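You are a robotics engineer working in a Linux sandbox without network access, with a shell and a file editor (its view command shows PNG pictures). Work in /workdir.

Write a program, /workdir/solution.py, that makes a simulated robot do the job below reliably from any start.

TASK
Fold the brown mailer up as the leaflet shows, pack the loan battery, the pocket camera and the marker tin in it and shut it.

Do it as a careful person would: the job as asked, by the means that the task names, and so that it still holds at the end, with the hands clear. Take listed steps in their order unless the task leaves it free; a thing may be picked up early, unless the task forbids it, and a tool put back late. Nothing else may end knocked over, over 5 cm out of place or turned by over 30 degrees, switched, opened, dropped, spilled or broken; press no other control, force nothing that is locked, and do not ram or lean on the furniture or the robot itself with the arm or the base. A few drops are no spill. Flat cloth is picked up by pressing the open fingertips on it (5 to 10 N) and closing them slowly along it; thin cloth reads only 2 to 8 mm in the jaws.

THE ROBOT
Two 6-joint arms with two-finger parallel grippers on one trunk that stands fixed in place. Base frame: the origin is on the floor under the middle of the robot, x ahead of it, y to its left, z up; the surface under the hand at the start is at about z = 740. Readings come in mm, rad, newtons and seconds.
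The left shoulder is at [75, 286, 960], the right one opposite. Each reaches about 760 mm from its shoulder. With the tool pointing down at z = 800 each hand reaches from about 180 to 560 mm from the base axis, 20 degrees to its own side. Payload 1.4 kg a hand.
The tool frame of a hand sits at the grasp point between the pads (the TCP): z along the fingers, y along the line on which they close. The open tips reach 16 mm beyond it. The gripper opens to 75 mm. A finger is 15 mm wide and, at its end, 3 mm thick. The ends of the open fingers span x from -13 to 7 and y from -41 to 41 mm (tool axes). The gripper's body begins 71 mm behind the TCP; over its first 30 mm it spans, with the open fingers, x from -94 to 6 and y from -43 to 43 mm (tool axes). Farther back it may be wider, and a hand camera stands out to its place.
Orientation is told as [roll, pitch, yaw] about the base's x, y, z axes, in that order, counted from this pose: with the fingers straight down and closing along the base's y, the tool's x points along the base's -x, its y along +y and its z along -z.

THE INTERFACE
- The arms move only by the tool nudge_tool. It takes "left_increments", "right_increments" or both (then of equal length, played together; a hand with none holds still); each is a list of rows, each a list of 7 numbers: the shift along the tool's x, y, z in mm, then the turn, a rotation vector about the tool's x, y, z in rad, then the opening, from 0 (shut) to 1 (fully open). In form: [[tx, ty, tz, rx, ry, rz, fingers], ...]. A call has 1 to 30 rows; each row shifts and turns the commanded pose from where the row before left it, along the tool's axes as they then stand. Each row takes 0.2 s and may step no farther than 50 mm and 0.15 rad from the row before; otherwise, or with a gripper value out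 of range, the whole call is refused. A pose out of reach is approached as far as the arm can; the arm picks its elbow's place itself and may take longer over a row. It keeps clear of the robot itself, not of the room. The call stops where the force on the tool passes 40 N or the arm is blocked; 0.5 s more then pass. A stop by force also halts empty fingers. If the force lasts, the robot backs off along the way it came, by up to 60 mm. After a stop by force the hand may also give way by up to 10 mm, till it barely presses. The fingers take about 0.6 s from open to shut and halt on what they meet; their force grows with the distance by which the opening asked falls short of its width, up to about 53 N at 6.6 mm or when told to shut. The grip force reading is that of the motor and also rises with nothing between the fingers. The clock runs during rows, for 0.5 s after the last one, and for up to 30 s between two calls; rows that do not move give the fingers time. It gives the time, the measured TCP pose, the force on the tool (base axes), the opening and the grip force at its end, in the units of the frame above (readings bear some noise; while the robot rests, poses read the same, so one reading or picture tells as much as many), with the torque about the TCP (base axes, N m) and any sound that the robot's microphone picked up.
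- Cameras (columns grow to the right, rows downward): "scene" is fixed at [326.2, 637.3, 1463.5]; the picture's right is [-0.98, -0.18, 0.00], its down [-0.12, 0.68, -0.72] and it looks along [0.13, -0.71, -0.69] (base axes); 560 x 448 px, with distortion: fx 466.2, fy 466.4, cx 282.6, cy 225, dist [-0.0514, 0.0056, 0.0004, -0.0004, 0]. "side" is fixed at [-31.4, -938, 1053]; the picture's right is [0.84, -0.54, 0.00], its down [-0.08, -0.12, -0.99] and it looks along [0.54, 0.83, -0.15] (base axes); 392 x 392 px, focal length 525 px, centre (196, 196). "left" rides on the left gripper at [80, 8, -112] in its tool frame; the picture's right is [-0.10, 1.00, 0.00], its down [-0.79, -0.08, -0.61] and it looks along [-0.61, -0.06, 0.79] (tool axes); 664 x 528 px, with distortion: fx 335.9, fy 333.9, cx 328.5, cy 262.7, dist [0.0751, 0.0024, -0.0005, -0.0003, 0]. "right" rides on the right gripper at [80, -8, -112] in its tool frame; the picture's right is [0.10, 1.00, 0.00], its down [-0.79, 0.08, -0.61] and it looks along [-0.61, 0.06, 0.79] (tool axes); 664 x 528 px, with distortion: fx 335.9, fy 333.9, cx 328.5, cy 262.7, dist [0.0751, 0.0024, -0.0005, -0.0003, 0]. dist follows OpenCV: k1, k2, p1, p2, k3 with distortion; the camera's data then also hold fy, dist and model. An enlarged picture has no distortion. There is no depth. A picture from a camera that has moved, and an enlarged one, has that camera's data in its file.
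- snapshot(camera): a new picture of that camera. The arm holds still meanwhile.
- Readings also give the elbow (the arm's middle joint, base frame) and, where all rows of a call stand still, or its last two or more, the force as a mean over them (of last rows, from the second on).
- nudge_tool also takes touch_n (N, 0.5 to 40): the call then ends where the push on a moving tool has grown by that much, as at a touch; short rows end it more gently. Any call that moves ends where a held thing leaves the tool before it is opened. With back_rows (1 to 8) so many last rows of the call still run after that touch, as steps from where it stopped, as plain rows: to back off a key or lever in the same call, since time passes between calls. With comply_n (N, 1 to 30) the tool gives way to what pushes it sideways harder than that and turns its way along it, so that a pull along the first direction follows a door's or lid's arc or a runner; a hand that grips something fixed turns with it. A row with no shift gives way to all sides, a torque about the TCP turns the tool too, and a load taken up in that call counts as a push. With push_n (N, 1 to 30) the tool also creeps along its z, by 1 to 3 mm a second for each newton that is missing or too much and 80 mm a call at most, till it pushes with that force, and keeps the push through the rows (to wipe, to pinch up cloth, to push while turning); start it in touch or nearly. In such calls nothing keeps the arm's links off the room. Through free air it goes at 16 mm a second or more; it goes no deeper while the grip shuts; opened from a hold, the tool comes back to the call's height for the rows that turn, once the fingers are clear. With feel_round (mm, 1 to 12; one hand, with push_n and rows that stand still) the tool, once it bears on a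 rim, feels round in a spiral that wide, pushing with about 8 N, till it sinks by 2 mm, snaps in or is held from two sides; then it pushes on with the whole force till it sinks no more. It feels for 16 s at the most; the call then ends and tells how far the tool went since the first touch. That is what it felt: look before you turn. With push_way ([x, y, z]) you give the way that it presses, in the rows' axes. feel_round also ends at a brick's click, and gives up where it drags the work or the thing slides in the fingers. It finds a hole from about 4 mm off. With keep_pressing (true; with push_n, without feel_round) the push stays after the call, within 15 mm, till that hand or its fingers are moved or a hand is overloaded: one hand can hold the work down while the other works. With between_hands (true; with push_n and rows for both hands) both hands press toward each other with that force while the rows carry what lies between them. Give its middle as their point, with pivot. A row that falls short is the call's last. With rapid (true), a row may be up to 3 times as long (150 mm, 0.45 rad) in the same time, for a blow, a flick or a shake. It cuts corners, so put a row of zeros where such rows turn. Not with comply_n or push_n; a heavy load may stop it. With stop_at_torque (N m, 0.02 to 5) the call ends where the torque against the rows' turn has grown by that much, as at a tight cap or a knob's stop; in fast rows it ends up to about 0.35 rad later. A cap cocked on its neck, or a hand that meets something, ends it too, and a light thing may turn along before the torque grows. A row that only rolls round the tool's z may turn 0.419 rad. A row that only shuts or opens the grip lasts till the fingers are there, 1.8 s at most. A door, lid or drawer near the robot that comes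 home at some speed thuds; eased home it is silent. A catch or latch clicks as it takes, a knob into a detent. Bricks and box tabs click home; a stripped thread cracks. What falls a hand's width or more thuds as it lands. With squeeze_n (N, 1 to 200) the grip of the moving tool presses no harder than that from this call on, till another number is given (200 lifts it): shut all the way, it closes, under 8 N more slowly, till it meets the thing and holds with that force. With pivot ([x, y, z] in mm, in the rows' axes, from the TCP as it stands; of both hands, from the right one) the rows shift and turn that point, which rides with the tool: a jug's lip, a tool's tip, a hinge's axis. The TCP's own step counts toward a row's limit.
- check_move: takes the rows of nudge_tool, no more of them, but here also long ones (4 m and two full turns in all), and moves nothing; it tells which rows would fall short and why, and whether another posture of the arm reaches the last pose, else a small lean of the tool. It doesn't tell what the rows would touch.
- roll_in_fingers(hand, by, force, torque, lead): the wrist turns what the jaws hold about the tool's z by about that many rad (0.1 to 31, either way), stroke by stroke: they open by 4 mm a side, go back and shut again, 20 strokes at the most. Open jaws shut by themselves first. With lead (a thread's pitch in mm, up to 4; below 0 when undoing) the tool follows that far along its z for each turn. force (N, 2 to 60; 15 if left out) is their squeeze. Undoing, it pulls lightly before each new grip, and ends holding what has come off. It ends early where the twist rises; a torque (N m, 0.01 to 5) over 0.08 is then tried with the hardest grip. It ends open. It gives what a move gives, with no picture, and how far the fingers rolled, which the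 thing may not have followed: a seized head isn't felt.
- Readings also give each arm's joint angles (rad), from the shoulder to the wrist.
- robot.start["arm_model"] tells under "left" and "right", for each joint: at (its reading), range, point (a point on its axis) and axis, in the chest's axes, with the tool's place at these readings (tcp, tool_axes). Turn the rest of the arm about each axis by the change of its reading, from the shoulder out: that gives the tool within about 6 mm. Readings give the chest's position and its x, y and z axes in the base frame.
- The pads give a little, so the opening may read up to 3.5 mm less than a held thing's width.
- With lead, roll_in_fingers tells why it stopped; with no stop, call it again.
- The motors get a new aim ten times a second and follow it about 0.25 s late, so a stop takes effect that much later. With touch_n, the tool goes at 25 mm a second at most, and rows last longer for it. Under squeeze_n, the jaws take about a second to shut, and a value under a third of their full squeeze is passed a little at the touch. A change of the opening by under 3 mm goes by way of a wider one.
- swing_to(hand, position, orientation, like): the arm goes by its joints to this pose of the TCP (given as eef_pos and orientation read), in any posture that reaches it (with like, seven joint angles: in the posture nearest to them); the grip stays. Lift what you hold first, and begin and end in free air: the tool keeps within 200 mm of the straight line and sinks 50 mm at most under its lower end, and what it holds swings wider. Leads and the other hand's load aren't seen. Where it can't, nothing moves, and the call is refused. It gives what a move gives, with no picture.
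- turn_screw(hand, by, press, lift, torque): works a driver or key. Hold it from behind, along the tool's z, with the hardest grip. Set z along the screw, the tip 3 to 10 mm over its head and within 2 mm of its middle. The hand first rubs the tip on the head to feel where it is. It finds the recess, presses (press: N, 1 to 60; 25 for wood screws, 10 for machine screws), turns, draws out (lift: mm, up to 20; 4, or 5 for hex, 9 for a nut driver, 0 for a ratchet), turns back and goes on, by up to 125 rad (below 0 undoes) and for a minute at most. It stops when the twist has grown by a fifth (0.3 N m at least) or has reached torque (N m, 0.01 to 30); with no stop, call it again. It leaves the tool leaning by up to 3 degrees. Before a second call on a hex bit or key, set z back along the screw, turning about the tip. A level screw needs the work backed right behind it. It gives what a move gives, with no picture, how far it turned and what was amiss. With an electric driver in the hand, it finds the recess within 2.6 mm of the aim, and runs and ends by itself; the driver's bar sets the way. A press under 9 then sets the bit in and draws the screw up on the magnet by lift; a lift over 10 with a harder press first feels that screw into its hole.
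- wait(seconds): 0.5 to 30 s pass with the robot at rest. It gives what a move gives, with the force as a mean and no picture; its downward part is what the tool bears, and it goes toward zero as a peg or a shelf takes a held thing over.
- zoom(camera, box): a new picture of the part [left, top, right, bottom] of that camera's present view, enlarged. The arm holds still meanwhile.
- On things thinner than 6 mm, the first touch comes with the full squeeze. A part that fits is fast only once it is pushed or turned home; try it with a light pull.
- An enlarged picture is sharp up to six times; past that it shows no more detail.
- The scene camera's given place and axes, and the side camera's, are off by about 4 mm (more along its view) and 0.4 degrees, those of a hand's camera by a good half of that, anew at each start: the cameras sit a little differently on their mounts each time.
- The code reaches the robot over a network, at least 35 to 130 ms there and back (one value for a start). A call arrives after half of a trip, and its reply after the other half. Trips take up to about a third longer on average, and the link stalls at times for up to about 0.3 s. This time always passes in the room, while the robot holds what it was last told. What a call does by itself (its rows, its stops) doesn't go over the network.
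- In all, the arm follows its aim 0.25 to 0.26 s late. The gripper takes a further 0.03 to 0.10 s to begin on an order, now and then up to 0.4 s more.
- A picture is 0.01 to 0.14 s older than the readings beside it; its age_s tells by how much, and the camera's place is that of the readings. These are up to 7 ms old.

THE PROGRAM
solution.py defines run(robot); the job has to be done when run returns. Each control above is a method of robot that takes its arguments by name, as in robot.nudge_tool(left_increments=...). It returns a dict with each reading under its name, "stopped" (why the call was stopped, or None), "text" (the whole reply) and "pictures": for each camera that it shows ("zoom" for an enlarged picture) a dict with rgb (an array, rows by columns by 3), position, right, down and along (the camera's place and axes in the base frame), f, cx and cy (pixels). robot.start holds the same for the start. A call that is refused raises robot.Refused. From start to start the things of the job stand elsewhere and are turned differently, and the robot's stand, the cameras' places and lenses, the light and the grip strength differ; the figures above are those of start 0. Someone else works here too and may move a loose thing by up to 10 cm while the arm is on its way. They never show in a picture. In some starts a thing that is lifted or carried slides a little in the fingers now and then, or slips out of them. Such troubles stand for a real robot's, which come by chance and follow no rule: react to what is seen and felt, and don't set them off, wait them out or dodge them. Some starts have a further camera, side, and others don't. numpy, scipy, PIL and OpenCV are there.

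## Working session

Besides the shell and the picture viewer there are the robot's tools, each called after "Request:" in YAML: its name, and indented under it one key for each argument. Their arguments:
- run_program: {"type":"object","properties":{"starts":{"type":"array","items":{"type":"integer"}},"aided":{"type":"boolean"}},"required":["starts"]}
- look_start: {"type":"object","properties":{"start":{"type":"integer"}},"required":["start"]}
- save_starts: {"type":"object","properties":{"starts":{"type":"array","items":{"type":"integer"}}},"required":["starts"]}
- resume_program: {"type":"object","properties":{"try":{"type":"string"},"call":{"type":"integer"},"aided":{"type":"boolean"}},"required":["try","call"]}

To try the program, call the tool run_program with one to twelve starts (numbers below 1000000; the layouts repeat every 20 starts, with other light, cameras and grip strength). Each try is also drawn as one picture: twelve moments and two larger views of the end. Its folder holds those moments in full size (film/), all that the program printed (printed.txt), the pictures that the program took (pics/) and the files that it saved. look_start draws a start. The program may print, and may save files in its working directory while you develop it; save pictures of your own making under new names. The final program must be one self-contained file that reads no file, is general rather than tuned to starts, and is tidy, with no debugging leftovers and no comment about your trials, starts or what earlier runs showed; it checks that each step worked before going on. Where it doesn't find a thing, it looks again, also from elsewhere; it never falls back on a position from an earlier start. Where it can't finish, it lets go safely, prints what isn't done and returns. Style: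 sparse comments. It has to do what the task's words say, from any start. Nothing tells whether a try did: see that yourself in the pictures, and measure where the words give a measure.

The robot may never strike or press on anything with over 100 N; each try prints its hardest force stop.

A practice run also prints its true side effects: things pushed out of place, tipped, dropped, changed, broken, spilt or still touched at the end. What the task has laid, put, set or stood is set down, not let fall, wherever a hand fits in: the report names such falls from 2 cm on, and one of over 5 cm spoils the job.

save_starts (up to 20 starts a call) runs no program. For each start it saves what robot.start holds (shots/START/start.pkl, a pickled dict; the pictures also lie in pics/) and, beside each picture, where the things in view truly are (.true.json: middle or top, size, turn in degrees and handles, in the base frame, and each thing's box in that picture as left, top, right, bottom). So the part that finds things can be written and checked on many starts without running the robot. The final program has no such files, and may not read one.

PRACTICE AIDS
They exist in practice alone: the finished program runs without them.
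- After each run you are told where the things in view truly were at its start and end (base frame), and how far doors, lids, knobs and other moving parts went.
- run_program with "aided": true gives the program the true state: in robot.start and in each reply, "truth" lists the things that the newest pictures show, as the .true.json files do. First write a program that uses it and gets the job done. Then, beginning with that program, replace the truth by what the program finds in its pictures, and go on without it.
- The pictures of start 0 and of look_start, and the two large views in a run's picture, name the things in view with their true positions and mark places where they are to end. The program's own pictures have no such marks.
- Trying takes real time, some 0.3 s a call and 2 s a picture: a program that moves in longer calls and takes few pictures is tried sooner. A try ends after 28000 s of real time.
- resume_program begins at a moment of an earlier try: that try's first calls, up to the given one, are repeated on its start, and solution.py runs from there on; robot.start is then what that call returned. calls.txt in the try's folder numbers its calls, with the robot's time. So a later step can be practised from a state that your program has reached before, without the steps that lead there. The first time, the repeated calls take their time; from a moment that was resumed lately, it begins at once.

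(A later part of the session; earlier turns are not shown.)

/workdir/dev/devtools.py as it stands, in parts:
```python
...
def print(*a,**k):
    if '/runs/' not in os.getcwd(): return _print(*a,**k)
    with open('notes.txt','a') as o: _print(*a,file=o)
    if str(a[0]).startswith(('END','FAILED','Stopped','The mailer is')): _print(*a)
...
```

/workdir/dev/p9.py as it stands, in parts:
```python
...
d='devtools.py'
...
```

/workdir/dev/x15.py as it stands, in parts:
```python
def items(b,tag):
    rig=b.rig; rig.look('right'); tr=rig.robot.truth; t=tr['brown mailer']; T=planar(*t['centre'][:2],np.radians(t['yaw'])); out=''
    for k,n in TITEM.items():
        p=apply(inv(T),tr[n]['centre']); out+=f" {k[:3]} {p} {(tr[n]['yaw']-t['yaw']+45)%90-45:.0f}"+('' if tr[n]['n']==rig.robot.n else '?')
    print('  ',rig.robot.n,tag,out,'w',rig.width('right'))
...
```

```bash
cd /workdir/dev; cat d_rig.py | sed -n 1,212p; cat g_bench.py
```

```text
# ---------------------------------------------------------------- the two arms

class Unfinished(Exception):
    """The job cannot be finished."""


class Mishap(Exception):
    """A step went wrong; it may be tried again."""


# An arm's errors: joint offsets, tool, base, link lengths, sag under its weight, play in the first joint.
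ERROR_SPREAD = np.r_[[0.02, 0.02, 0.02, 0.05, 0.05, 0.05], [1.5] * 3, [0.004] * 3, [5, 5, 3, 0.008, 0.008, 1e-4], [1.5] * 2,
                     [0.001, 0.002, 0.004, 0.004], 0.001]
ERROR_USUAL = np.r_[np.zeros(6), -1, np.zeros(13), [0.0005, 0.002, 0.004, 0.001], -0.0015]
SLACK = np.radians([0.15, 0.32, 0.3, 0.24, 0.22, 0.21])
TIP = vec(0, 0, 15.6)
FREE = np.zeros(3)


class Arm:
    """One arm's command and its calibration. Poses are true poses in the base frame unless named otherwise."""
    lost = False
    trims = 0

    def __init__(self, hand, start):
        self.hand = hand
        self.command = reading_of(start, hand)
        self.mount = inv(self.command) @ View(start['pictures'][hand]).given
        self.error = ERROR_USUAL.copy()
        self.lead = np.zeros(6)
        self.trim = np.zeros(6)
        self.aim = self.q = joints_of(start, hand)
        self.grip = 1.0
        self.push = np.zeros(3)
        self.barred = []

    def true(self, q, error=None, way=0.0):
        e = self.error if error is None else error
        sag = np.r_[e[24] * way, e[20:24] * (weight_torques(q) - [0, 9, 4, 0, 0, 0])[1:5], 0]
        return chain(self.hand, q + e[:6] + sag, e[12:18], e[18:20])[-1] @ nudged(e[6:12])

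    def solve(self, T):
        """Joint readings for a pose, and their margin to the limits."""
        q = inverse(self.hand, T)[0] - self.error[:6]
        for _ in range(3):
            q, margin = inverse(self.hand, T @ inv(self.true(q)) @ forward(self.hand, q))
        return q, margin

    @property
    def way(self):
        return self.lead[0] / SLACK[0]

    @property
    def pose(self):
        return self.true(self.q, way=self.way)

    @property
    def target(self):
        return self.true(self.aim)

    def row(self, T, grip, push):
        """The nudge row to a pose. Each joint's aim leads by its friction, and by what the push at the tips needs."""
        q = self.solve(T)[0]
        self.lead = np.clip(self.lead + 2 * (q - self.aim), -SLACK, SLACK)
        give = push @ jacobian(self.hand, q, TIP) / 1000 / STIFFNESS
        command = forward(self.hand, np.clip(q + self.lead + self.trim + give, JOINT_LOW, JOINT_HIGH))
        step = inv(self.command) @ command
        shift, turn = step[:3, 3], rotvec(step[:3, :3])
        share = min(1.0, 49 / (np.linalg.norm(shift) + 1e-9), 0.148 / (np.linalg.norm(turn) + 1e-9))
        self.command = self.command @ pose(rot(share * turn), share * shift)
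        self.aim, self.grip, self.push = q, grip, push
        return [float(x) for x in (*(share * shift), *(share * turn), np.clip(grip, 0, 1))]


class Rig:
    def __init__(self, robot):
        self.robot = robot
        self.reply = robot.start
        self.arms = {hand: Arm(hand, robot.start) for hand in HANDS}
        self.gains = {}
        self.sightings, self.places = [], []
        self.clicks, self.dropped = 0, None
        self.scene = View(robot.start['pictures']['scene']).given
        self.scene_error = np.eye(4)

    def __getitem__(self, hand):
        return self.arms[hand]

    def read(self, reply):
        self.reply = reply
        self.clicks += 'click' in str(reply.get('heard'))
        for hand, arm in self.arms.items():
            arm.q = (joints_of(reply, hand) + inverse(hand, reading_of(reply, hand))[0]) / 2

    def play(self, paths, **options):
        """Runs lists of (pose, opening, push), one a row."""
        count = max(len(path) for path in paths.values())
        for first in range(0, count, 30):
            rows = {hand + '_increments': [self[hand].row(*path[min(i, len(path) - 1)])
                                           for i in range(first, min(count, first + 30))]
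                    for hand, path in paths.items()}
            self.read(self.robot.nudge_tool(**rows, **options))
            for hand, arm in self.arms.items():
                arm.lost |= hand + ' hand out of reach' in self.reply['text']
            if self.reply['stopped']:
                return self.carry_on(paths, first)

    def carry_on(self, paths, first):
        """A stop makes both arms' commands their measured poses. Where only a grip was lost, the rest is played all the same."""
        why = self.reply['stopped']
        for hand, arm in self.arms.items():
            arm.command, arm.lost = reading_of(self.reply, hand), True
        if 'left the tool' not in why:
            for arm in self.arms.values():
                arm.aim, arm.lead, arm.push = arm.q, np.zeros(6), FREE
            raise Mishap(why)
        note('LEFT', why[:40])
        self.dropped = self['left' if 'left hand' in why else 'right'].pose
        done = first + int(re.search(r'\d+', why).group())
        rest = {hand: paths.get(hand, [(arm.target, arm.grip, arm.push)]) for hand, arm in self.arms.items()}
        self.play({hand: path[done:] or path[-1:] for hand, path in rest.items()})

    def wait(self, seconds):
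        self.read(self.robot.wait(seconds=seconds))

    def settle(self, hand):
        """In free air: brings the arm to where it was sent, and trims its command by what the readings show."""
        arm = self[hand]
        for attempt in range(6):
            goal = arm.target
            distance = gap(goal, arm.pose)[0]
            loaded = self.loaded(hand)
            if not arm.lost and distance < (12 if loaded else 6):
                if not loaded:
                    arm.trim = arm.trim + (arm.aim - arm.q) * max(0.15, 1 / (arm.trims + 2))
                    arm.trims += 1
                return
            note('settle', hand, arm.lost, round(distance, 1))
            if attempt % 3 == 2 or arm.lost and attempt:
                arm.command = forward(hand, arm.q + arm.lead + arm.trim)
                arm.aim, arm.lost, arm.trims = arm.q, False, 0
                self.move(hand, goal)
            self.wait(0.8)
        if gap(arm.target, arm.pose)[0] > 15:
            arm.barred.append(arm.target)
            arm.command, arm.aim = forward(hand, arm.q + arm.lead + arm.trim), arm.q
            raise Mishap('the arm does not get there')

    def line(self, hand, *stops, step=25, turn=0.11):
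        """Straight legs through the stops. A stop is a pose, an opening, a push, or a tuple of those."""
        arm = self[hand]
        now, path = [arm.grip, arm.push, arm.target], []
        for stop in stops:
            new = list(now)
            for part in stop if isinstance(stop, tuple) else (stop,):
                new[np.ndim(part)] = part
            distance, angle = gap(now[2], new[2])
            n = int(np.ceil(max(distance / step, angle / turn, abs(new[0] - now[0]) * 3, np.linalg.norm(new[1] - now[1]) / 4, 0.5)))
            path += [(blend(now[2], new[2], t), now[0] + (new[0] - now[0]) * t, now[1] + (new[1] - now[1]) * t)
                     for t in np.arange(1, n + 1) / n]
            now = new
        return path

    def sweep(self, hand, goal, grip=None, start=None):
        """A path that is straight in the joint angles."""
        arm = self[hand]
        a, b = arm.aim if start is None else arm.solve(start)[0], arm.solve(goal)[0]
        fine = [arm.true(q) for q in np.linspace(a, b, 9)]
        steps = np.array([gap(A, B) for A, B in zip(fine, fine[1:])])
        n = int(np.ceil(max(8 * (steps / [38, 0.125]).max(), abs(b - a).max() / 0.16, 0.5)))
        low = min(fine[0][2, 3], fine[-1][2, 3]) - TABLE
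        return [(raised(arm.true(q), low), arm.grip if grip is None else grip, FREE) for q in np.linspace(a, b, n + 1)[1:]]

    def move(self, hand, *stops, **pace):
        self.play({hand: self.line(hand, *stops, **pace)})

    def width(self, hand):
        return self.reply[hand + '_grip_width']

    def loaded(self, hand):
        return self[hand].grip == 0 and self.width(hand) > 15

    def lower(self, hand):
        """Lowers a hand till what it holds meets something."""
        now = self[hand].target
        try:
            self.play({hand: self.line(hand, shifted(now, min(0, TABLE + 14 - now[2, 3]) * UP), step=5)}, touch_n=7)
        except Mishap:
            pass

    def grasp(self, hand, squeeze):
        """Shuts the fingers where they are; returns the width of what they hold."""
        self.play({hand: [(self[hand].target, 0.0, FREE)] * 6}, squeeze_n=squeeze)
        return self.width(hand)

    def look(self, camera, spot=None, radius=None):
        """A picture of a camera; of the scene camera also one that is enlarged round a spot."""
        if spot is None:
            picture = self.robot.snapshot(camera=camera)['pictures'][camera]
        else:
            whole = View(self.robot.start['pictures'][camera], self.scene_error @ self.scene)
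            size = vec(*whole.rgb.shape[1::-1]) - 1
            half = size * min(0.5, radius * whole.focal[0] / np.linalg.norm(spot - whole.place[:3, 3]) / size[1])
            middle = np.clip(whole.project(spot), half, size - half)
            picture = self.robot.zoom(camera=camera, box=np.r_[middle - half, middle + half].tolist())['pictures']['zoom']
        if camera not in self.gains:
            self.gains[camera] = colour_gains(View(picture))
        view = View(picture, None, self.gains[camera])
        view.place = self[camera].pose @ self[camera].mount if camera in HANDS else self.scene_error @ view.given
        return view


# ---------------------------------------------------------------- working at the mailer
# Side s is +1 for the right hand, which works at +u, and -1 for the left. Moves are written for the right hand
# and mirrored for the left. An attitude is (heading, lean, twist) in degrees; heading 0 points along v, 90 along -u.

HAND = {1: 'right', -1: 'left'}


def way(angle):
    return vec(np.cos(np.radians(angle)), np.sin(np.radians(angle)))


def shut_fingers():
    """Points on the outside of the shut fingers, in the tool frame."""
    z = np.r_[15.6, 14, np.arange(12, -58, -2.0)]
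    back = np.interp(-z, [-15.6, -12, 10, 40, 58], [-6, -10, -32, -62, -90])
    half = np.interp(-z, [-15.6, -12, 10, 40, 58], [2.4, 3.8, 7.7, 20, 30])
    return np.vstack([np.column_stack([6 + t * (back - 6), s * half, z]) for t in np.linspace(0, 1, 6) for s in (1, -1)])


FINGERS = shut_fingers()
PAD = vec(4, 0, 15.6)
MARK = {1: '+', -1: '-'}


class Bench:
    def __init__(self, rig, place):
        self.rig, self.place, self.home = rig, place, place
        self.angles = dict.fromkeys(NAMES[1:], 0.0)
        self.locked = []
        self.holds, self.catches = {}, 0
        self.table, self.views = None, []
        self.things, self.shapes, self.doubted, self.fallen = {}, {}, {}, set()

    def tip(self, s, point, attitude, contact=TIP):
        heading, lean, twist, outward = (*attitude, 0)[:4]
        R = self.place[:3, :3] @ rot([0, s * np.radians(outward), 0]) @ leaning(90 + s * heading, lean, s * twist)
        return pose(R, apply(self.place, np.multiply(point, [s, 1, 1])) - R @ np.multiply(contact, [1, s, 1]))

    def behind(self, s, panel, angles, spot, attitude, force=0.0, fixed='base', face=-1):
        """The pose and push with which the shut fingers bear on a panel's outer face, their tip behind a spot of it."""
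        frames = panel_frames(angles)
        F = self.place @ inv(frames[fixed]) @ frames[panel]
        T = self.tip(s, (0, 0, 0), attitude)
        T = shifted(T, apply(F, [s * spot[0], spot[1], CARD / 2]) - apply(T, TIP))
        points = apply(inv(F) @ T, FINGERS)
        depth = (-face * (points[inside(PANELS[panel][3], points), 2] - CARD / 2)).max() + CARD / 2
        return shifted(T, face * depth * F[:3, 2]), -face * force * F[:3, 2]

    def push(self, s, *force):
        return self.place[:3, :3] @ np.multiply(force, [s, 1, 1])

    def reached(self, s, contact=TIP):
        return apply(inv(self.place) @ self.rig[HAND[s]].pose, np.multiply(contact, [1, s, 1])) * [s, 1, 1]

    def go(self, s, *stops, **pace):
        self.rig.move(HAND[s], *stops, **pace)

    def bring(self, s, T, grip=None, above=30, clear=110):
        """Takes a hand over the top to a pose; it travels at the given height above the table at least."""
        rig, hand = self.rig, HAND[s]
        grip = rig[hand].grip if grip is None else grip
        self.holds.pop(s, None)
        now, over = rig[hand].target, shifted(T, above * UP)
        up, down = raised(now, clear), raised(over, clear)
        path = rig.line(hand, FREE, up)
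        if rig[hand].lost:
            rig.play({hand: path})
            rig.settle(hand)
            path = []
        rig.play({hand: path + rig.sweep(hand, down, grip, up) + [(X, grip, FREE) for X in between(down, over, 25)]})
        rig.settle(hand)
        if above:
            rig.move(hand, T, step=12)

    def shift(self, s, *by, **pace):
        self.holds.pop(s, None)
        self.go(s, FREE, shifted(self.rig[HAND[s]].target, self.push(s, *by)), **pace)

    def hold(self, s, spot, attitude, clear=110, grip=0.0, force=15):
        """Presses the card down with the fingertips."""
        if self.holds.get(s) != spot:
            self.bring(s, self.tip(s, (*spot, CARD + 1.0), attitude, PAD), grip, 15, clear)
            self.holds[s] = spot
        if self.rig[HAND[s]].push[2] != -force:
            self.go(s, -force * UP)
            note('hold', s, self.reached(s, PAD) - [*spot, CARD])

    def pinch(self, s, squeeze=40):
        """Shuts the fingers on card."""
        width = self.rig.grasp(HAND[s], squeeze)
        show(self, 'pinched %.1f' % width)
        if width < 0.5:
            raise Mishap('the fingers missed the card')

    def watch(self, s, attitude=(62, 36), outward=0):
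        """Takes a hand out of the way, to where its camera has the mailer in view."""
        arm = self.rig[HAND[s]]
        R = leaning(s * attitude[0], attitude[1])
        T = pose(R, np.clip(self.place[:3, 3], (370, -60, 0), (450, 60, TABLE)) + [10, (15 - outward) * s, 50]
                 - R @ (340 * unit([-0.36, 0, 1]) + arm.mount[:3, 3]))
        if gap(T, arm.target)[0] > 25:
            self.bring(s, T, 1.0, 0, 130)

    def park(self):
        self.holds = {}
        self.rig.play({hand: self.rig.sweep(hand, parked(hand)) for hand in HANDS})
        for hand in HANDS:
            self.rig.settle(hand)

    def let_go(self):
        """Draws both hands back along their fingers, opening them a little first if they pinch."""
        self.holds = {}
        for s, hand in HAND.items():
            arm = self.rig[hand]
            if arm.pose[2, 3] < TABLE + 245:
                grip = min(1.0, self.rig.width(hand) / 75 + 0.15) if self.rig.width(hand) > 0.5 else 0.0
                try:
                    self.go(s, FREE, grip, shifted(arm.target @ pose(p=[0, 0, -55]), 15 * UP), step=12)
                except Mishap:
                    pass

    def inspect(self, ranges=()):
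        """Measures the mailer anew; creases named in ranges may have come to lie anywhere in them."""
        free = [s for s in HAND if s not in self.holds]
        try:
            for s in sorted(free, key=lambda s: self.reached(s)[0]):
                self.watch(s, outward=130 * (list(ranges) == ['top' + MARK[s]]))
        except Mishap:
            self.let_go()
            self.park()
        views = [self.rig.look('scene', apply(self.place, [0, 30, 40]), 230)] + [self.rig.look(HAND[s]) for s in free]
        ranges = {name: ranges[name] for name in ranges if name not in self.locked}
        self.place, self.angles = track(views, self.place, self.angles, ranges, self.locked)
        self.views = views

    def ensure(self, what, done, act, ranges, tries=3, needed=True, due=False):
        """Acts till the measured crease angles say that it is done; if it is due, once at least."""
        for attempt in range(tries):
            if (attempt or not due) and done(self.angles):
                return
            note('STEP', what)
            try:
                realign(self)
                act()
            except Mishap as mishap:
                print('While trying to ' + what + ':', mishap)
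                self.let_go()
            self.inspect(ranges)
        if needed and not done(self.angles):
            raise Unfinished('could not ' + what)


def between(A, B, step):
    n = int(np.ceil(gap(A, B)[0] / step))
    return [blend(A, B, (i + 1) / n) for i in range(n)]


def heading_to(hand, p):
    return np.degrees(np.arctan2(p[1] - 300 * SIDE[hand], p[0] - 60))


def distance_to(hand, p):
    return np.hypot(p[0] - 60, p[1] - 300 * SIDE[hand])


# ---------------------------------------------------------------- sliding the blank

DRAG_SPOTS = [vec(s * u, v, CARD) for s in (1, -1)
              for u, v in ((178, 0), (122, 0), (60, -77), (115, -72), (115, 75), (105, 165), (50, 222))]


def on_the_way(start, goal, t):
    """The blank's pose part of the way to a goal, turning about its middle."""
    a, b = apply(start, BLANK_MIDDLE), apply(goal, BLANK_MIDDLE)
    yaw = yaw_of(start) + t * wrap(yaw_of(goal) - yaw_of(start))
    return planar(*(a + t * (b - a))[:2], yaw) @ pose(p=-BLANK_MIDDLE)


def drag_lean(hand, p):
    return np.interp(distance_to(hand, p), (240, 330, 455, 575), (-12, 0, 0, 38))


def drag_pose(hand, p):
    R = leaning(heading_to(hand, p), drag_lean(hand, p))
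    return pose(R, p - R @ PAD)


def drag_room(left, right, edge):
    """How much room two pressing fingertips have to spare, in mm."""
    spare = [left[1] - right[1] - 130, np.linalg.norm(left - right) - 220]
    for hand, p in zip(HANDS, (left, right)):
        ahead, aside = way(heading_to(hand, p))
        camera = p[0] - way(drag_lean(hand, p)) @ (106, 155) * ahead - 24 * abs(aside)
        spare += [p[0] - edge - 25, 575 - distance_to(hand, p), distance_to(hand, p) - 235, p[0] - 235, camera - 172]
    return min(spare)


def outward_room(hand, track):
    """Fingers that lean ever farther while they push outward dig in; so far out they may only come nearer."""
    far = distance_to(hand, np.transpose(track))
    return np.where(far - np.minimum.accumulate(far) > 12, 460 - far, np.inf)


def plan_drag(start, goal, edge):
    """The two spots that carry the blank farthest toward the goal, and the share of the way."""
    shares, best = np.linspace(0, 1, 21), (0, 0, None)
    tracks = [[apply(on_the_way(start, goal, t), spot) for t in shares] for spot in DRAG_SPOTS]
    for a, left in zip(DRAG_SPOTS, tracks):
        for b, right in zip(DRAG_SPOTS, tracks):
            room = [drag_room(p, q, edge) for p, q in zip(left, right)]
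            room = np.minimum.accumulate(np.minimum(room, np.minimum(outward_room('left', left), outward_room('right', right))))
            if room[0] > 0:
                last = (room > 0).sum() - 1
                best = max(best, (shares[last], min(room[last], 40) + np.linalg.norm(a - b) / 5, (a, b)), key=lambda x: x[:2])
    return best[2], best[0]


def drag(bench, goal, edge, press=4.5, friction=0.75):
    """Presses two fingertips on the blank and slides it toward the goal; they slip a little, so they aim beyond it."""
    rig, start = bench.rig, bench.place
    goal = on_the_way(start, goal, 1.08)
    spots, share = plan_drag(start, goal, edge)
    if not share:
        raise Unfinished('the blank cannot be reached with both hands')

    def tracks(count):
        return np.array([[apply(on_the_way(start, goal, t), spot) for t in np.linspace(0, share, count)] for spot in spots])
    points = tracks(int(np.linalg.norm(np.diff(tracks(41), axis=1), axis=2).sum(1).max() / 14) + 3)
    steps = np.diff(points, axis=1)
    pushes = steps / np.maximum(np.linalg.norm(steps, axis=2), 2)[..., None] * friction * press - press * UP
    first = {hand: drag_pose(hand, p) for hand, p in zip(HANDS, points[:, 0])}
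    bench.park()
    rig.play({hand: rig.sweep(hand, shifted(first[hand], 70 * UP), 0.0) for hand in HANDS})
    rig.play({hand: rig.line(hand, shifted(first[hand], 15 * UP), first[hand], -press * UP, step=14) for hand in HANDS})
    try:
        for i in range(0, steps.shape[1], 10):
            rig.play({hand: [(drag_pose(hand, p), 0.0, f) for p, f in zip(P[i + 1:i + 11], F[i:i + 10])]
                      for hand, P, F in zip(HANDS, points, pushes)})
            if max(gap(rig[hand].pose, rig[hand].target)[0] for hand in HANDS) > 25:
                break
    finally:
        ends = np.array([apply(rig[hand].pose, PAD) for hand in HANDS])
        done = np.linalg.norm(points - ends[:, None], axis=2).sum(0).argmin() / steps.shape[1]
        bench.place = on_the_way(start, goal, 0.9 * share * done)
        note('drag', spots, share, done, ends - points[:, -1])
    lifted = {hand: shifted(drag_pose(hand, vec(*p[:2], TABLE)), 70 * UP) for hand, p in zip(HANDS, ends)}
    rig.play({hand: rig.line(hand, (shifted(lifted[hand], -66 * UP), FREE), lifted[hand]) for hand in HANDS})
    bench.park()
```

```bash
cd /workdir/runs; grep -v "support\|SHORT\|settle" 081_start128/notes.txt | cut -c1-130 | head -70; echo; grep -v "support\|SHORT" 081_start138/notes.txt | cut -c1-190 | sed -n '/^ *29[0-9]/,/^ *356 SEE/p'; echo; grep "FOUND\|table\|hover\|drag" 081_start125/notes.txt | cut -c1-140| head -30; grep "FOUND\|table\|drag" 081_start123/notes.txt | cut -c1-140| head -20; cat ../dev/t40.py
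```

```text
   35 scene [-0.   0.  -0.1  0.1  0.8 -0. ]
   38 FOUND battery [701.3 207.2] 0.78
   41 FOUND battery [701.6 207.8] 0.87
   44 FOUND camera [ 358.4 -231.5] 1.0
   41 FOUND tin [ 680.5 -144. ] 1.0
   44 FOUND tin [ 682.3 -153.6] 0.88
   47 FOUND tin [ 685.2 -153.9] 1.0
   48 STAGE lay the blank out 
   48 table 285.5 -297.5 322.5 -1 [405.    3.1]
   53 drag (array([-178. ,    0. ,    1.6]), array([178. ,   0. ,   1.6])) 1.0 1.0 [[ 15.2 -11.   -0.3]
 [-13.4  -4.2   1. ]]
  60 SEE  [421.7   1.5 -86.6]
   64 drag (array([-178. ,    0. ,    1.6]), array([178. ,   0. ,   1.6])) 1.0 1.0 [[ -9.7   1.7   0.2]
 [-11.5  -0.    0.9]]
  71 SEE  [400.7   3.1 -89.6]
   74 FOUND camera [ 358.2 -231.6] 0.98
   76 hover camera 0.98 [-1.6  1.1 -0. ]
   79 width camera 35.7
   80 width camera 35.7
   81 put camera [-0.3 -1.2 -0.8]
   85 FOUND camera [ 543.7 -260.8] 1.0
  102 SEE  [395.9   2.5 -89.7]
   102 STAGE raise the back wall 
   102 STEP start the front and back creases
   102 STEP lift a side flap
   105 hold -1 [-1.7 -0.  -2.4]
  113 SEE t+=25 [401.2   3.5 -89.7]
   126 hold 1 [ 4.6 -3.  -2.9]
   133 hold 1 [ 2.6 -2.9 -2.7]
  140 SEE F=12 B=37 t+=27 w-=9 [347.9  -8.8 -84.1]
   140 STEP start the front and back creases
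   153 hold 1 [ 55.8 -47.7 -34.3]
   HEARD 154 thud, thud
   160 hold 1 [ 4.6 -3.7 -3.8]
  167 SEE F=33 B=100 w-=19 [227.9 103.2 -84.1]
   167 STAGE make room at the sides 
   167 STAGE raise the front wall and fold the ears in 
   167 STEP raise the front wall
   167 realign -100 -177 6
While trying to raise the front wall: the arm does not get there
  192 SEE  [227.9 103.2 -84.1]
   192 STEP raise the front wall
   192 realign -100 -177 6
While trying to raise the front wall: the arm does not get there
  216 SEE  [227.9 103.2 -84.1]
   216 STEP raise the front wall
   216 realign -100 -177 6
While trying to raise the front wall: the arm does not get there
  240 SEE  [227.9 103.2 -84.1]
Stopped: could not raise the front wall. Not done: raise the front wall and fold the ears in; fold and lock the side walls; pack t
END t 448.7 calls 243 cpu 26

  295 SEE F=88 lid=1 o-=37 t-=28 [395.8 -25.2 -91.1]
While trying to lock the left side wall: stopped in row 1 (right hand): the force on the tool passed its limit at 40 N (the readings are from after the stop); the commanded pose is now the m
   305 settle right True 6.7
   306 settle right True 6.7
   310 settle left True 2.3
   311 settle left True 2.3
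  317 SEE F=116 B=134 t-=18 [440.4 -49.  -93.3]
   317 STEP lock the left side wall
   320 hold 1 [ 0.7 -2.4 -3. ]
   321 settle left False 31.2
   322 settle left False 31.0
   323 settle left False 31.0
   325 settle left False 26.7
   326 settle left False 26.7
   327 settle left False 26.7
While trying to lock the left side wall: the arm does not get there
   333 settle left False 82.3
   334 settle left False 82.0
   335 settle left False 82.0
  340 SEE F=65 o-=69 t-=20 [ 356.   -19.3 -123.5]
   340 STEP lock the left side wall
   343 hold 1 [ 0.9 -1.7 -1.7]
  356 SEE F=61 o+=35 fe-=90 o-=7 t-=58 i-=79 [ 350.6  -39.5 -123.7]

   36 FOUND battery [394.7 389.2] 1.0
   42 FOUND camera [ 547.2 -100.8] 0.92
   45 FOUND camera [ 547.8 -103.2] 1.0
   36 FOUND tin [ 466.3 -106.5] 1.0
   46 table 240.5 -197.5 427.5 -1 [396.5  25. ]
   49 FOUND camera [ 548.  -100.6] 1.0
   51 hover camera 1.0 [3.7 2.3 0.7]
   60 FOUND camera [ 607.3 -142.6] 1.0
   63 FOUND tin [ 466.3 -113.4] 1.0
   65 hover tin 1.0 [-0.   0.1  0. ]
   74 FOUND tin [ 511.4 -159.8] 1.0
   80 drag (array([ 60. , -77. ,   1.6]), array([-50. , 222. ,   1.6])) 0.30000000000000004 1.0 [[-14.2  -5.    0.8]
   92 drag (array([-115. ,  -72. ,    1.6]), array([ 50. , 222. ,   1.6])) 0.45 1.0 [[-15.8   1.2  -0.2]
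   104 drag (array([-178. ,    0. ,    1.6]), array([115. ,  75. ,   1.6])) 1.0 1.0 [[-11.8  -3.4  -0.2]
   115 drag (array([-178. ,    0. ,    1.6]), array([178. ,   0. ,   1.6])) 1.0 1.0 [[16.8 -0.7 -1. ]
   125 FOUND battery [395.9 391.9] 0.92
   127 hover battery 0.99 [ 0.3  0.1 -0.2]
   136 FOUND battery [490.5 388.8] 1.0
   139 FOUND tin [ 511.8 -160.4] 1.0
   141 hover tin 1.0 [-1.6 -0.4  0. ]
   150 FOUND tin [ 279.9 -147. ] 1.0
   153 FOUND tin [ 279.4 -147. ] 1.0
   155 hover tin 0.96 [0.4 3.2 0. ]
   164 FOUND tin [ 277.4 -109.6] 1.0
   38 FOUND battery [399.9 203.6] 0.96
   44 FOUND camera [ 375.6 -334.2] 1.0
   47 FOUND camera [648.7 -84.1] 0.77
   47 FOUND tin [ 531.4 -303.5] 1.0
   48 table 188.0 -392.5 227.5 1 [344. -15.]
   51 FOUND battery [400.  203.5] 0.95
   62 FOUND battery [249.5 184.3] 1.0
   67 drag (array([-178. ,    0. ,    1.6]), array([115. ,  75. ,   1.6])) 1.0 1.0 [[-17.1  11.3   0.5]
   78 drag (array([-178. ,    0. ,    1.6]), array([178. ,   0. ,   1.6])) 1.0 1.0 [[ -8.8  -5.4  -0.2]
   88 FOUND tin [ 533. -304.] 1.0
   99 FOUND tin [ 618.8 -298.6] 1.0
   184 FOUND battery [248.9 183.9] 0.99
   191 FOUND camera [ 376.  -334.2] 1.0
   202 FOUND camera [ 492.3 -329.1] 1.0
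   206 FOUND battery [248.8 184. ] 1.0
   213 FOUND battery [248.9 184.5] 1.0
   220 FOUND battery [248.5 183.5] 0.99
import pickle,glob,sys,re,numpy as np
for d in sorted(glob.glob(f'/workdir/runs/{sys.argv[1]}_*')):
    notes=[(int(m.group(1)),m.group(2)) for l in open(d+'/notes.txt') for m in [re.match(r'\s+(\d+) STEP (.*)',l)] if m]
    f=open(d+'/calls.pk','rb'); best={}
    while True:
        try: n,k,a,r=pickle.load(f)
        except EOFError: break
        if 'left_contact_force' not in r or k not in('nudge_tool','wait'): continue
        step=([''] +[s for m,s in notes if m<n])[-1]
        for h in('left','right'):
            F=np.array(r[h+'_contact_force']); x=np.linalg.norm(F)
            if x>best.get((step,h),(0,))[0]: best[step,h]=(x,n,F)
    print(d[-7:],'; '.join(f'{k[0][:14]} {k[1][0]} {v[0]:.0f}@{v[1]}' for k,v in sorted(best.items(),key=lambda x:-x[1][0])[:5]))
```

View /workdir/runs/081_start128/film.png

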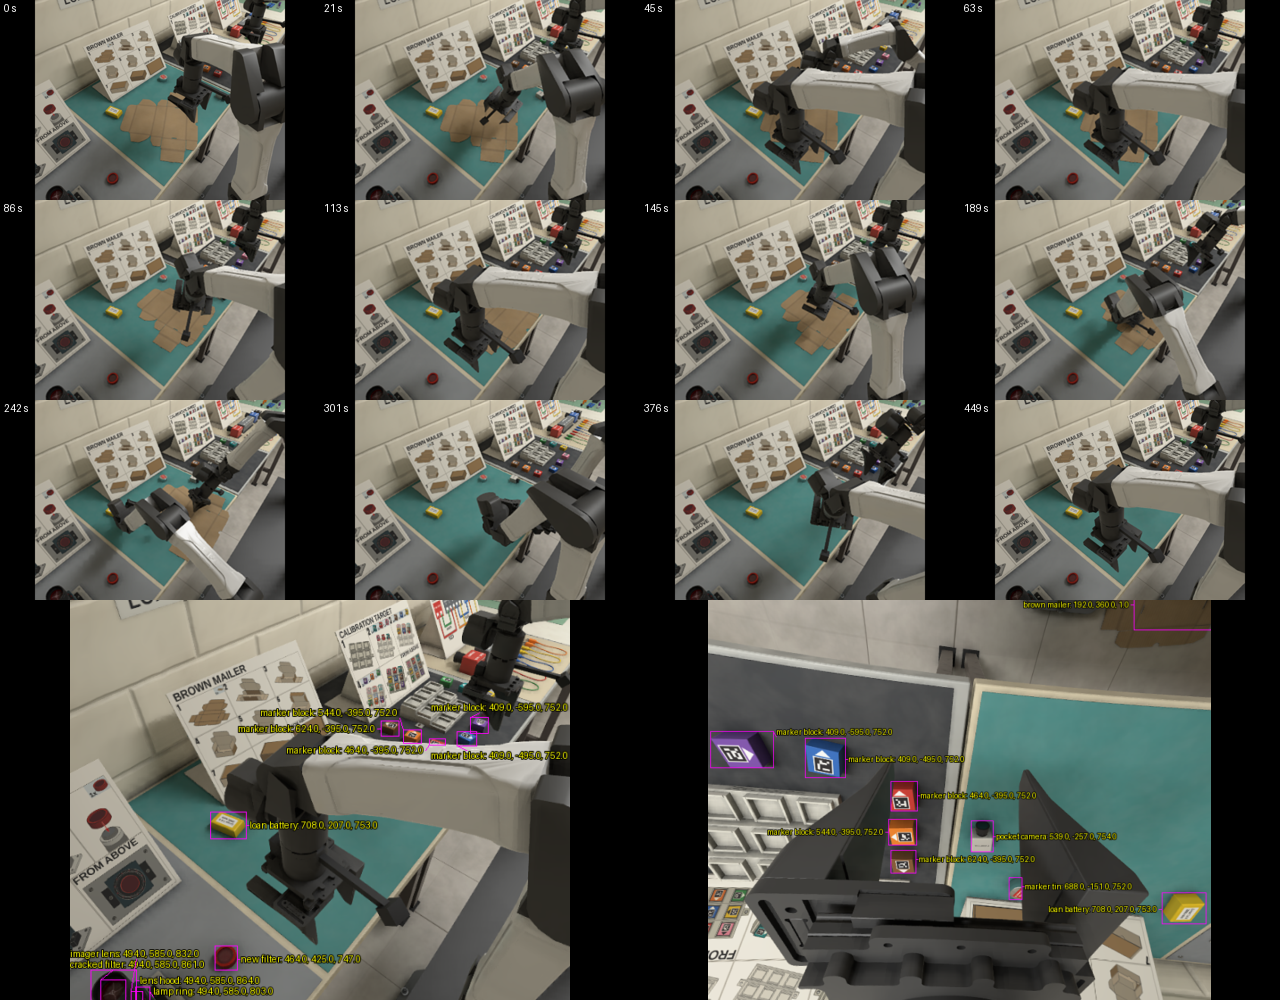

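```bash
cd /workdir/dev; cat > t42.py <<'E'
import pickle,sys,numpy as np
np.set_printoptions(precision=1,suppress=True,linewidth=220)
def calls(s):
    f=open(f'/workdir/runs/081_start{s}/calls.pk','rb'); out=[]
    while True:
        try: out.append(pickle.load(f))
        except EOFError: return out
for s in (126,138):
    C=calls(s)
    for i,(n,k,a,r) in enumerate(C):
        if r.get('stopped') and 'force' in r['stopped']:
            print(s,n,r['stopped'][:60])
            for n,k,a,r in C[i-4:i+3]:
                if k in('snapshot','zoom'): continue
                print('  ',n,k,{x:(len(y) if isinstance(y,list) else y) for x,y in a.items()},*[f"{h[0]} {np.array(r[h+'_eef_pos'])} F{np.array(r[h+'_contact_force'])} w{r[h+'_grip_width']} q{np.round(r[h+'_joint angles'],2).tolist()}" for h in('left','right')],sep='\n        ')
            print(C[i][3]['text'][:700])
            break
E
python3 t42.py
```

```text
126 307 stopped in row 3 (left hand): the force on the tool passed i
  
        305
        nudge_tool
        {'left_increments': 15}
        l [364.7 181.8 807. ] F[-0.4  0.7  1.4] w52.3 q[0.01, 0.34, 0.0, 2.7, -0.7, 0.94, 0.52]
        r [387.3 -71.9 754.8] F[-2.  -0.7 17.8] w0.0 q[0.54, 0.56, 0.0, 2.18, -0.12, 1.3, -0.44]
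  
        306
        nudge_tool
        {'left_increments': 1}
        l [363.1 180.7 796.7] F[-0.3  0.9  1. ] w52.3 q[0.01, 0.4, 0.0, 2.71, -0.77, 0.94, 0.53]
        r [387.3 -71.9 754.8] F[-0.9 -0.9 18.4] w0.0 q[0.54, 0.56, 0.0, 2.18, -0.12, 1.3, -0.44]
  
        307
        nudge_tool
        {'left_increments': 3}
        l [383.9 161.  777.6] F[ 0.2  0.3 -0.2] w52.3 q[0.08, 0.55, 0.0, 2.62, -0.86, 0.99, 0.59]
        r [392.1 -67.  759.4] F[ 0.5 -0.1 -0.3] w0.0 q[0.54, 0.56, 0.0, 2.17, -0.15, 1.29, -0.44]
  
        308
        nudge_tool
        {'right_increments': 8}
        l [383.9 161.  777.5] F[-0.8  0.6 -1.4] w52.3 q[0.08, 0.55, 0.0, 2.62, -0.86, 0.99, 0.59]
        r [370.8 -98.  815.6] F[-0.3  0.3 -1.1] w0.0 q[0.5, 0.3, 0.0, 2.25, 0.08, 1.28, -0.48]
  
        309
        nudge_tool
        {'left_increments': 8}
        l [358.7 196.9 820.8] F[ 0.7 -0.3 -0.1] w63.5 q[-0.05, 0.24, 0.0, 2.71, -0.56, 0.9, 0.47]
        r [370.7 -97.9 815.5] F[ 1.9  0.9 -0.9] w0.0 q[0.5, 0.3, 0.0, 2.25, 0.08, 1.28, -0.48]
time: 671.6
left_eef_pos: [383.9, 161.0, 777.6]
left_orientation: [-0.906, -0.424, 0.45]
left_contact_force: [0.2, 0.3, -0.2]
left_moment: [-0.02, 0.01, 0.0]
left_grip_width: 52.3
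left_finger_force: 0.1
left_joint angles: [0.082, 0.548, 0.0, 2.62, -0.86, 0.99, 0.588]
left_elbow: [215.9, 287.8, 1184.8]
right_eef_pos: [392.1, -67.0, 759.4]
right_orientation: [-0.016, -0.618, 1.072]
right_contact_force: [0.5, -0.1, -0.3]
right_moment: [0.02, -0.01, 0.0]
right_grip_width: 0.0
right_finger_force: 16.6
right_joint angles: [0.543, 0.557, 0.0, 2.175, -0.147, 1.288, -0.443]
right_elbow: [196.9, -218.9, 1186.3]
left joints allow a turn about the tool's z of: [2.793, -1.396]
chest position: [-0.1, 0.1,
138 302 stopped in row 1 (right hand): the force on the tool passed 
  
        298
        nudge_tool
        {'left_increments': 26}
        l [386.1  40.6 828.2] F[-0.3  1.6  0.9] w0.0 q[0.74, 0.38, 0.0, 2.1, 0.09, 1.9, 0.72]
        r [388.6 -61.9 763.1] F[-0.3 -0.7 15.1] w0.0 q[0.56, 0.53, 0.0, 2.22, -0.2, 1.26, -0.56]
  
        299
        nudge_tool
        {'left_increments': 9}
        l [387.4  61.2 822.2] F[ 0.5 -1.6  0.7] w52.4 q[0.68, 0.35, 0.0, 2.19, 0.01, 1.86, 0.68]
        r [388.6 -61.9 763.1] F[-0.2 -0.2 15.4] w0.0 q[0.56, 0.53, 0.0, 2.22, -0.2, 1.26, -0.56]
  
        300
        nudge_tool
        {'left_increments': 9}
        l [386.7  59.6 801.8] F[0.2 0.4 0.6] w44.6 q[0.59, 0.38, 0.0, 2.36, -0.32, 1.64, 0.74]
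        r [388.6 -61.9 763.1] F[-0.6  1.1 16.4] w0.0 q[0.56, 0.53, 0.0, 2.22, -0.2, 1.26, -0.56]
  
        301
        nudge_tool
        {'left_increments': 9}
        l [386.9  69.2 780.7] F[-0.5  0.8  1.4] w22.2 q[0.73, 0.5, 0.0, 2.13, 0.02, 2.01, 0.65]
        r [388.7 -61.9 763.1] F[-1.4  0.1 15.6] w0.0 q[0.56, 0.53, 0.0, 2.22, -0.2, 1.26, -0.56]
  
        302
        nudge_tool
        {'left_increments': 11, 'squeeze_n': 50}
        l [387.8  64.8 781.6] F[-0.7 -0.2  0.6] w18.4 q[0.73, 0.51, 0.0, 2.13, 0.01, 2.0, 0.66]
        r [394.8 -56.8 770. ] F[0.5 0.4 0. ] w0.0 q[0.56, 0.52, 0.0, 2.22, -0.22, 1.25, -0.57]
  
        303
        nudge_tool
        {'right_increments': 8}
        l [387.2  66.3 781. ] F[-0.5  0.4 -0.8] w17.6 q[0.73, 0.51, 0.0, 2.13, 0.02, 2.0, 0.65]
        r [374.  -89.6 824.5] F[ 0.3  0.3 -0.9] w0.0 q[0.51, 0.27, 0.0, 2.27, 0.03, 1.23, -0.61]
  
        304
        nudge_tool
        {'left_increments': 9}
        l [354.7  72.2 840.4] F[ 0.8  0.1 -0.6] w29.1 q[0.78, 0.27, 0.0, 2.16, 0.25, 2.03, 0.71]
        r [374.  -89.7 824.5] F[-0.2  0.7 -0.3] w0.0 q[0.51, 0.27, 0.0, 2.27, 0.03, 1.23, -0.61]
time: 646.8
left_eef_pos: [387.8, 64.8, 781.6]
left_orientation: [0.0, -0.642, 0.033]
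left_contact_force: [-0.7, -0.2, 0.6]
left_moment: [-0.02, -0.02, 0.0]
left_grip_width: 18.4
left_finger_force: 1.1
left_joint angles: [0.733, 0.506, 0.0, 2.128, 0.014, 1.998, 0.656]
left_elbow: [170.8, 200.2, 1191.6]
right_eef_pos: [394.8, -56.8, 770.0]
right_orientation: [-0.131, -0.679, 1.276]
right_contact_force: [0.5, 0.4, 0.0]
right_moment: [0.01, -0.05, 0.05]
right_grip_width: 0.0
right_finger_force: 0.2
right_joint angles: [0.559, 0.525, 0.0, 2.217, -0.225, 1.255, -0.569]
right_elbow: [190.5, -218.2, 1188.9]
left joints allow a turn about the tool's z of: [2.793, -1.396]
chest position: [0.2, -0.0, 
```

```bash
cd /workdir/dev; cat m2.py | head -30; cat > t43.py <<'E'
import pickle,sys,numpy as np,cv2
def log(s):
    f=open(f'/workdir/runs/081_start{s}/log.pk','rb'); out={}
    while True:
        try: d=pickle.load(f); out[d['n']]=d
        except EOFError: return out
ims=[]
for a in sys.argv[1:]:
    s,ns=a.split(':'); L=log(s)
    for n in ns.split(','):
        n=min(L,key=lambda k:abs(k-int(n))); im=cv2.imdecode(L[n]['pic']['rgb'],1)[...,::-1]
        im=cv2.resize(im,(480,384)).copy(); cv2.putText(im,f"{s} {n} {L[n]['cam']}",(5,20),0,0.6,(0,255,255),2); ims.append(im)
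while len(ims)%4: ims.append(ims[0]*0)
cv2.imwrite('/workdir/pics/m.png',np.vstack([np.hstack(ims[i:i+4]) for i in range(0,len(ims),4)]))
E
python3 t43.py 125:209,210,236,237,263,264 128:139,140 136:37,40,43,46; python3 - <<'E'
import pickle,numpy as np
np.set_printoptions(precision=0,suppress=True,linewidth=220)
for s,a,b in ((128,113,135),(121,0,0),(125,210,231)):
    f=open(f'/workdir/runs/081_start{s}/calls.pk','rb')
    while True:
        try: n,k,A,r=pickle.load(f)
        except EOFError: break
        if a<n<b and k=='nudge_tool': print(s,n,[(x[0],len(y)) for x,y in A.items() if isinstance(y,list)],*[f"{h[0]} {np.array(r[h+'_eef_pos'])} F{np.array(r[h+'_contact_force'])} w{r[h+'_grip_width']}" for h in('left','right')],r.get('stopped') or '')
E
```

```text
import sys,glob,cv2,numpy as np
# m2.py cols width start:picindex ...
cols,W=int(sys.argv[1]),int(sys.argv[2]); ims=[]
for a in sys.argv[3:]:
    s,k=a.split(':'); r,s=s.split('s') if 's' in s else ('78',s)
    d=f'/workdir/runs/{int(r):03d}_start{s}'
    fs=sorted(glob.glob(d+'/pics/*.png'))
    if k[0]=='f': fs=sorted(glob.glob(d+'/film/*')); k=k[1:]
    if '..' in k:
        a,b=k.split('..'); sel=fs[int(a):int(b) if b else None]
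    else: sel=[fs[int(k)]]
    for f in sel:
        im=cv2.imread(f); w=W//cols; im=cv2.resize(im,(w,int(w*.8)),interpolation=cv2.INTER_AREA)
        cv2.putText(im,s+' '+f.split('/')[-1][:-4]+f' #{fs.index(f)}',(3,14),0,.45,(0,255,255),1); ims.append(im)
while len(ims)%cols: ims.append(0*ims[0])
cv2.imwrite('/workdir/pics/m.png',np.vstack([np.hstack(ims[i:i+cols]) for i in range(0,len(ims),cols)]))
128 114 [('r', 15)] l [426.  23. 751.] F[ 1. -2. 14.] w0.0 r [ 408. -204.  812.] F[-0. -0.  0.] w59.9 
128 115 [('r', 1)] l [426.  23. 751.] F[ 1. -0. 13.] w0.0 r [ 406. -204.  801.] F[-0. -0.  1.] w59.9 
128 116 [('r', 3)] l [426.  23. 751.] F[-0. -2. 14.] w0.0 r [ 407. -178.  778.] F[-2. -0.  1.] w59.9 
128 117 [('r', 6)] l [426.  23. 751.] F[ 0. -0. 14.] w0.0 r [ 408. -178.  778.] F[-0.  0.  1.] w1.2 
128 118 [('l', 12)] l [554. 177. 800.] F[-3. -1.  2.] w0.0 r [ 408. -177.  778.] F[-1.  1.  1.] w1.2 
128 119 [('l', 3)] l [554. 174. 774.] F[0. 0. 0.] w0.0 r [ 408. -178.  778.] F[0. 0. 0.] w1.2 
128 120 [('r', 11)] l [554. 175. 774.] F[-1. -1.  1.] w0.0 r [ 362. -180.  836.] F[ 2. -1. -0.] w1.2 
128 121 [('l', 9)] l [576.  79. 778.] F[-2. -0.  2.] w0.0 r [ 362. -179.  835.] F[-0. -0. -0.] w1.2 
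128 122 [('r', 11)] l [576.  79. 778.] F[ 1. -0.  1.] w0.0 r [ 395. -180.  791.] F[-4. -0.  0.] w1.2 
128 123 [('r', 8)] l [576.  79. 778.] F[ 1. -0.  0.] w0.0 r [ 395. -224.  832.] F[ 1.  0. -1.] w52.3 
128 124 [('r', 20)] l [576.  79. 778.] F[-0.  0.  0.] w0.0 r [331.  20. 780.] F[0. 0. 0.] w0.2 
128 125 [('r', 2)] l [576.  79. 778.] F[-0.  0. -0.] w0.0 r [331.  21. 768.] F[-1. -1.  1.] w0.2 
128 126 [('r', 4)] l [576.  79. 778.] F[ 1. -1. -0.] w0.0 r [327.  18. 762.] F[ 0.  0. 14.] w0.2 
128 127 [('l', 30)] l [431.  78. 936.] F[ 2.  1. -1.] w0.0 r [326.  18. 762.] F[ 1.  1. 13.] w0.2 
128 128 [('l', 3)] l [409.  80. 945.] F[ 1. -0. -0.] w0.0 r [326.  18. 761.] F[ 1.  1. 14.] w0.2 
128 130 [('l', 20)] l [599.  90. 812.] F[7. 1. 3.] w0.0 r [324.  16. 761.] F[-2.  0. 15.] w0.2 
128 131 [('r', 11)] l [567.  79. 792.] F[-0. -0.  2.] w0.0 r [399. -36. 779.] F[-0.  0.  0.] w0.2 
128 132 [('r', 2)] l [567.  79. 792.] F[ 1. -0.  0.] w0.0 r [401. -35. 766.] F[ 0. -0.  0.] w0.2 
128 133 [('r', 4)] l [566.  79. 792.] F[1. 0. 0.] w0.0 r [397. -37. 762.] F[ 1.  0. 15.] w0.2 
128 134 [('l', 13)] l [482.  78. 844.] F[2. 0. 0.] w0.0 r [397. -37. 762.] F[ 1.  0. 15.] w0.2 
125 211 [('r', 15)] l [427.  46. 754.] F[-1. -1. 15.] w0.0 r [ 397. -185.  816.] F[ 0. -0.  2.] w60.4 
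125 212 [('r', 1)] l [426.  46. 754.] F[-0.  0. 13.] w0.0 r [ 395. -185.  806.] F[ 0. -1.  1.] w60.4 
125 213 [('r', 3)] l [426.  46. 754.] F[-0. -1. 14.] w0.0 r [ 395. -159.  782.] F[0. 0. 1.] w60.4 
125 214 [('r', 6)] l [426.  46. 754.] F[-0.  0. 14.] w0.0 r [ 394. -158.  781.] F[-1. -0.  1.] w0.8 
125 215 [('l', 12)] l [554. 196. 804.] F[-3. -1.  1.] w0.0 r [ 394. -157.  781.] F[-0.  0. -0.] w0.8 
125 216 [('l', 3)] l [555. 197. 779.] F[-3. -1.  2.] w0.0 r [ 394. -158.  781.] F[-2.  0.  0.] w0.8 
125 217 [('r', 11)] l [556. 196. 780.] F[-1.  0.  0.] w0.0 r [ 352. -158.  837.] F[ 0. -0.  1.] w0.8 
125 218 [('l', 9)] l [571. 101. 778.] F[ 1.  0. -0.] w0.0 r [ 352. -157.  836.] F[ 0. -0.  1.] w0.8 
125 219 [('r', 11)] l [571. 101. 777.] F[ 2.  1. -2.] w0.0 r [ 382. -160.  794.] F[-2. -1.  1.] w0.8 
125 220 [('r', 9)] l [571. 101. 778.] F[-0.  0. -1.] w0.0 r [ 384. -202.  838.] F[ 0.  0. -1.] w52.0 
125 221 [('r', 20)] l [571. 100. 778.] F[ 0.  1. -1.] w0.0 r [323.  38. 774.] F[ 0. -0.  1.] w0.0 
125 222 [('r', 2)] l [571. 100. 777.] F[ 0. -1. -1.] w0.0 r [323.  39. 762.] F[-1. -2.  2.] w0.0 
125 223 [('r', 4)] l [571. 100. 777.] F[ 1. -0. -2.] w0.0 r [321.  37. 758.] F[-2. -2. 16.] w0.0 
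125 224 [('l', 30)] l [429. 104. 938.] F[ 2.  1. -0.] w0.0 r [321.  36. 758.] F[-0.  0. 14.] w0.0 
125 225 [('l', 3)] l [408. 104. 947.] F[ 3.  0. -1.] w0.0 r [321.  36. 757.] F[-1.  1. 13.] w0.0 
125 227 [('l', 20)] l [553. 100. 784.] F[-3.  0.  0.] w0.0 r [321.  36. 757.] F[-0.  0. 15.] w0.0 
125 228 [('r', 11)] l [553. 100. 784.] F[-1. -0.  0.] w0.0 r [392. -19. 774.] F[-0.  0.  0.] w0.0 
125 229 [('r', 2)] l [553. 100. 784.] F[-0.  0. -0.] w0.0 r [392. -19. 760.] F[1. 1. 0.] w0.0 
125 230 [('r', 4)] l [553. 100. 784.] F[-0. -0.  0.] w0.0 r [389. -21. 756.] F[ 0.  0. 14.] w0.0 
```

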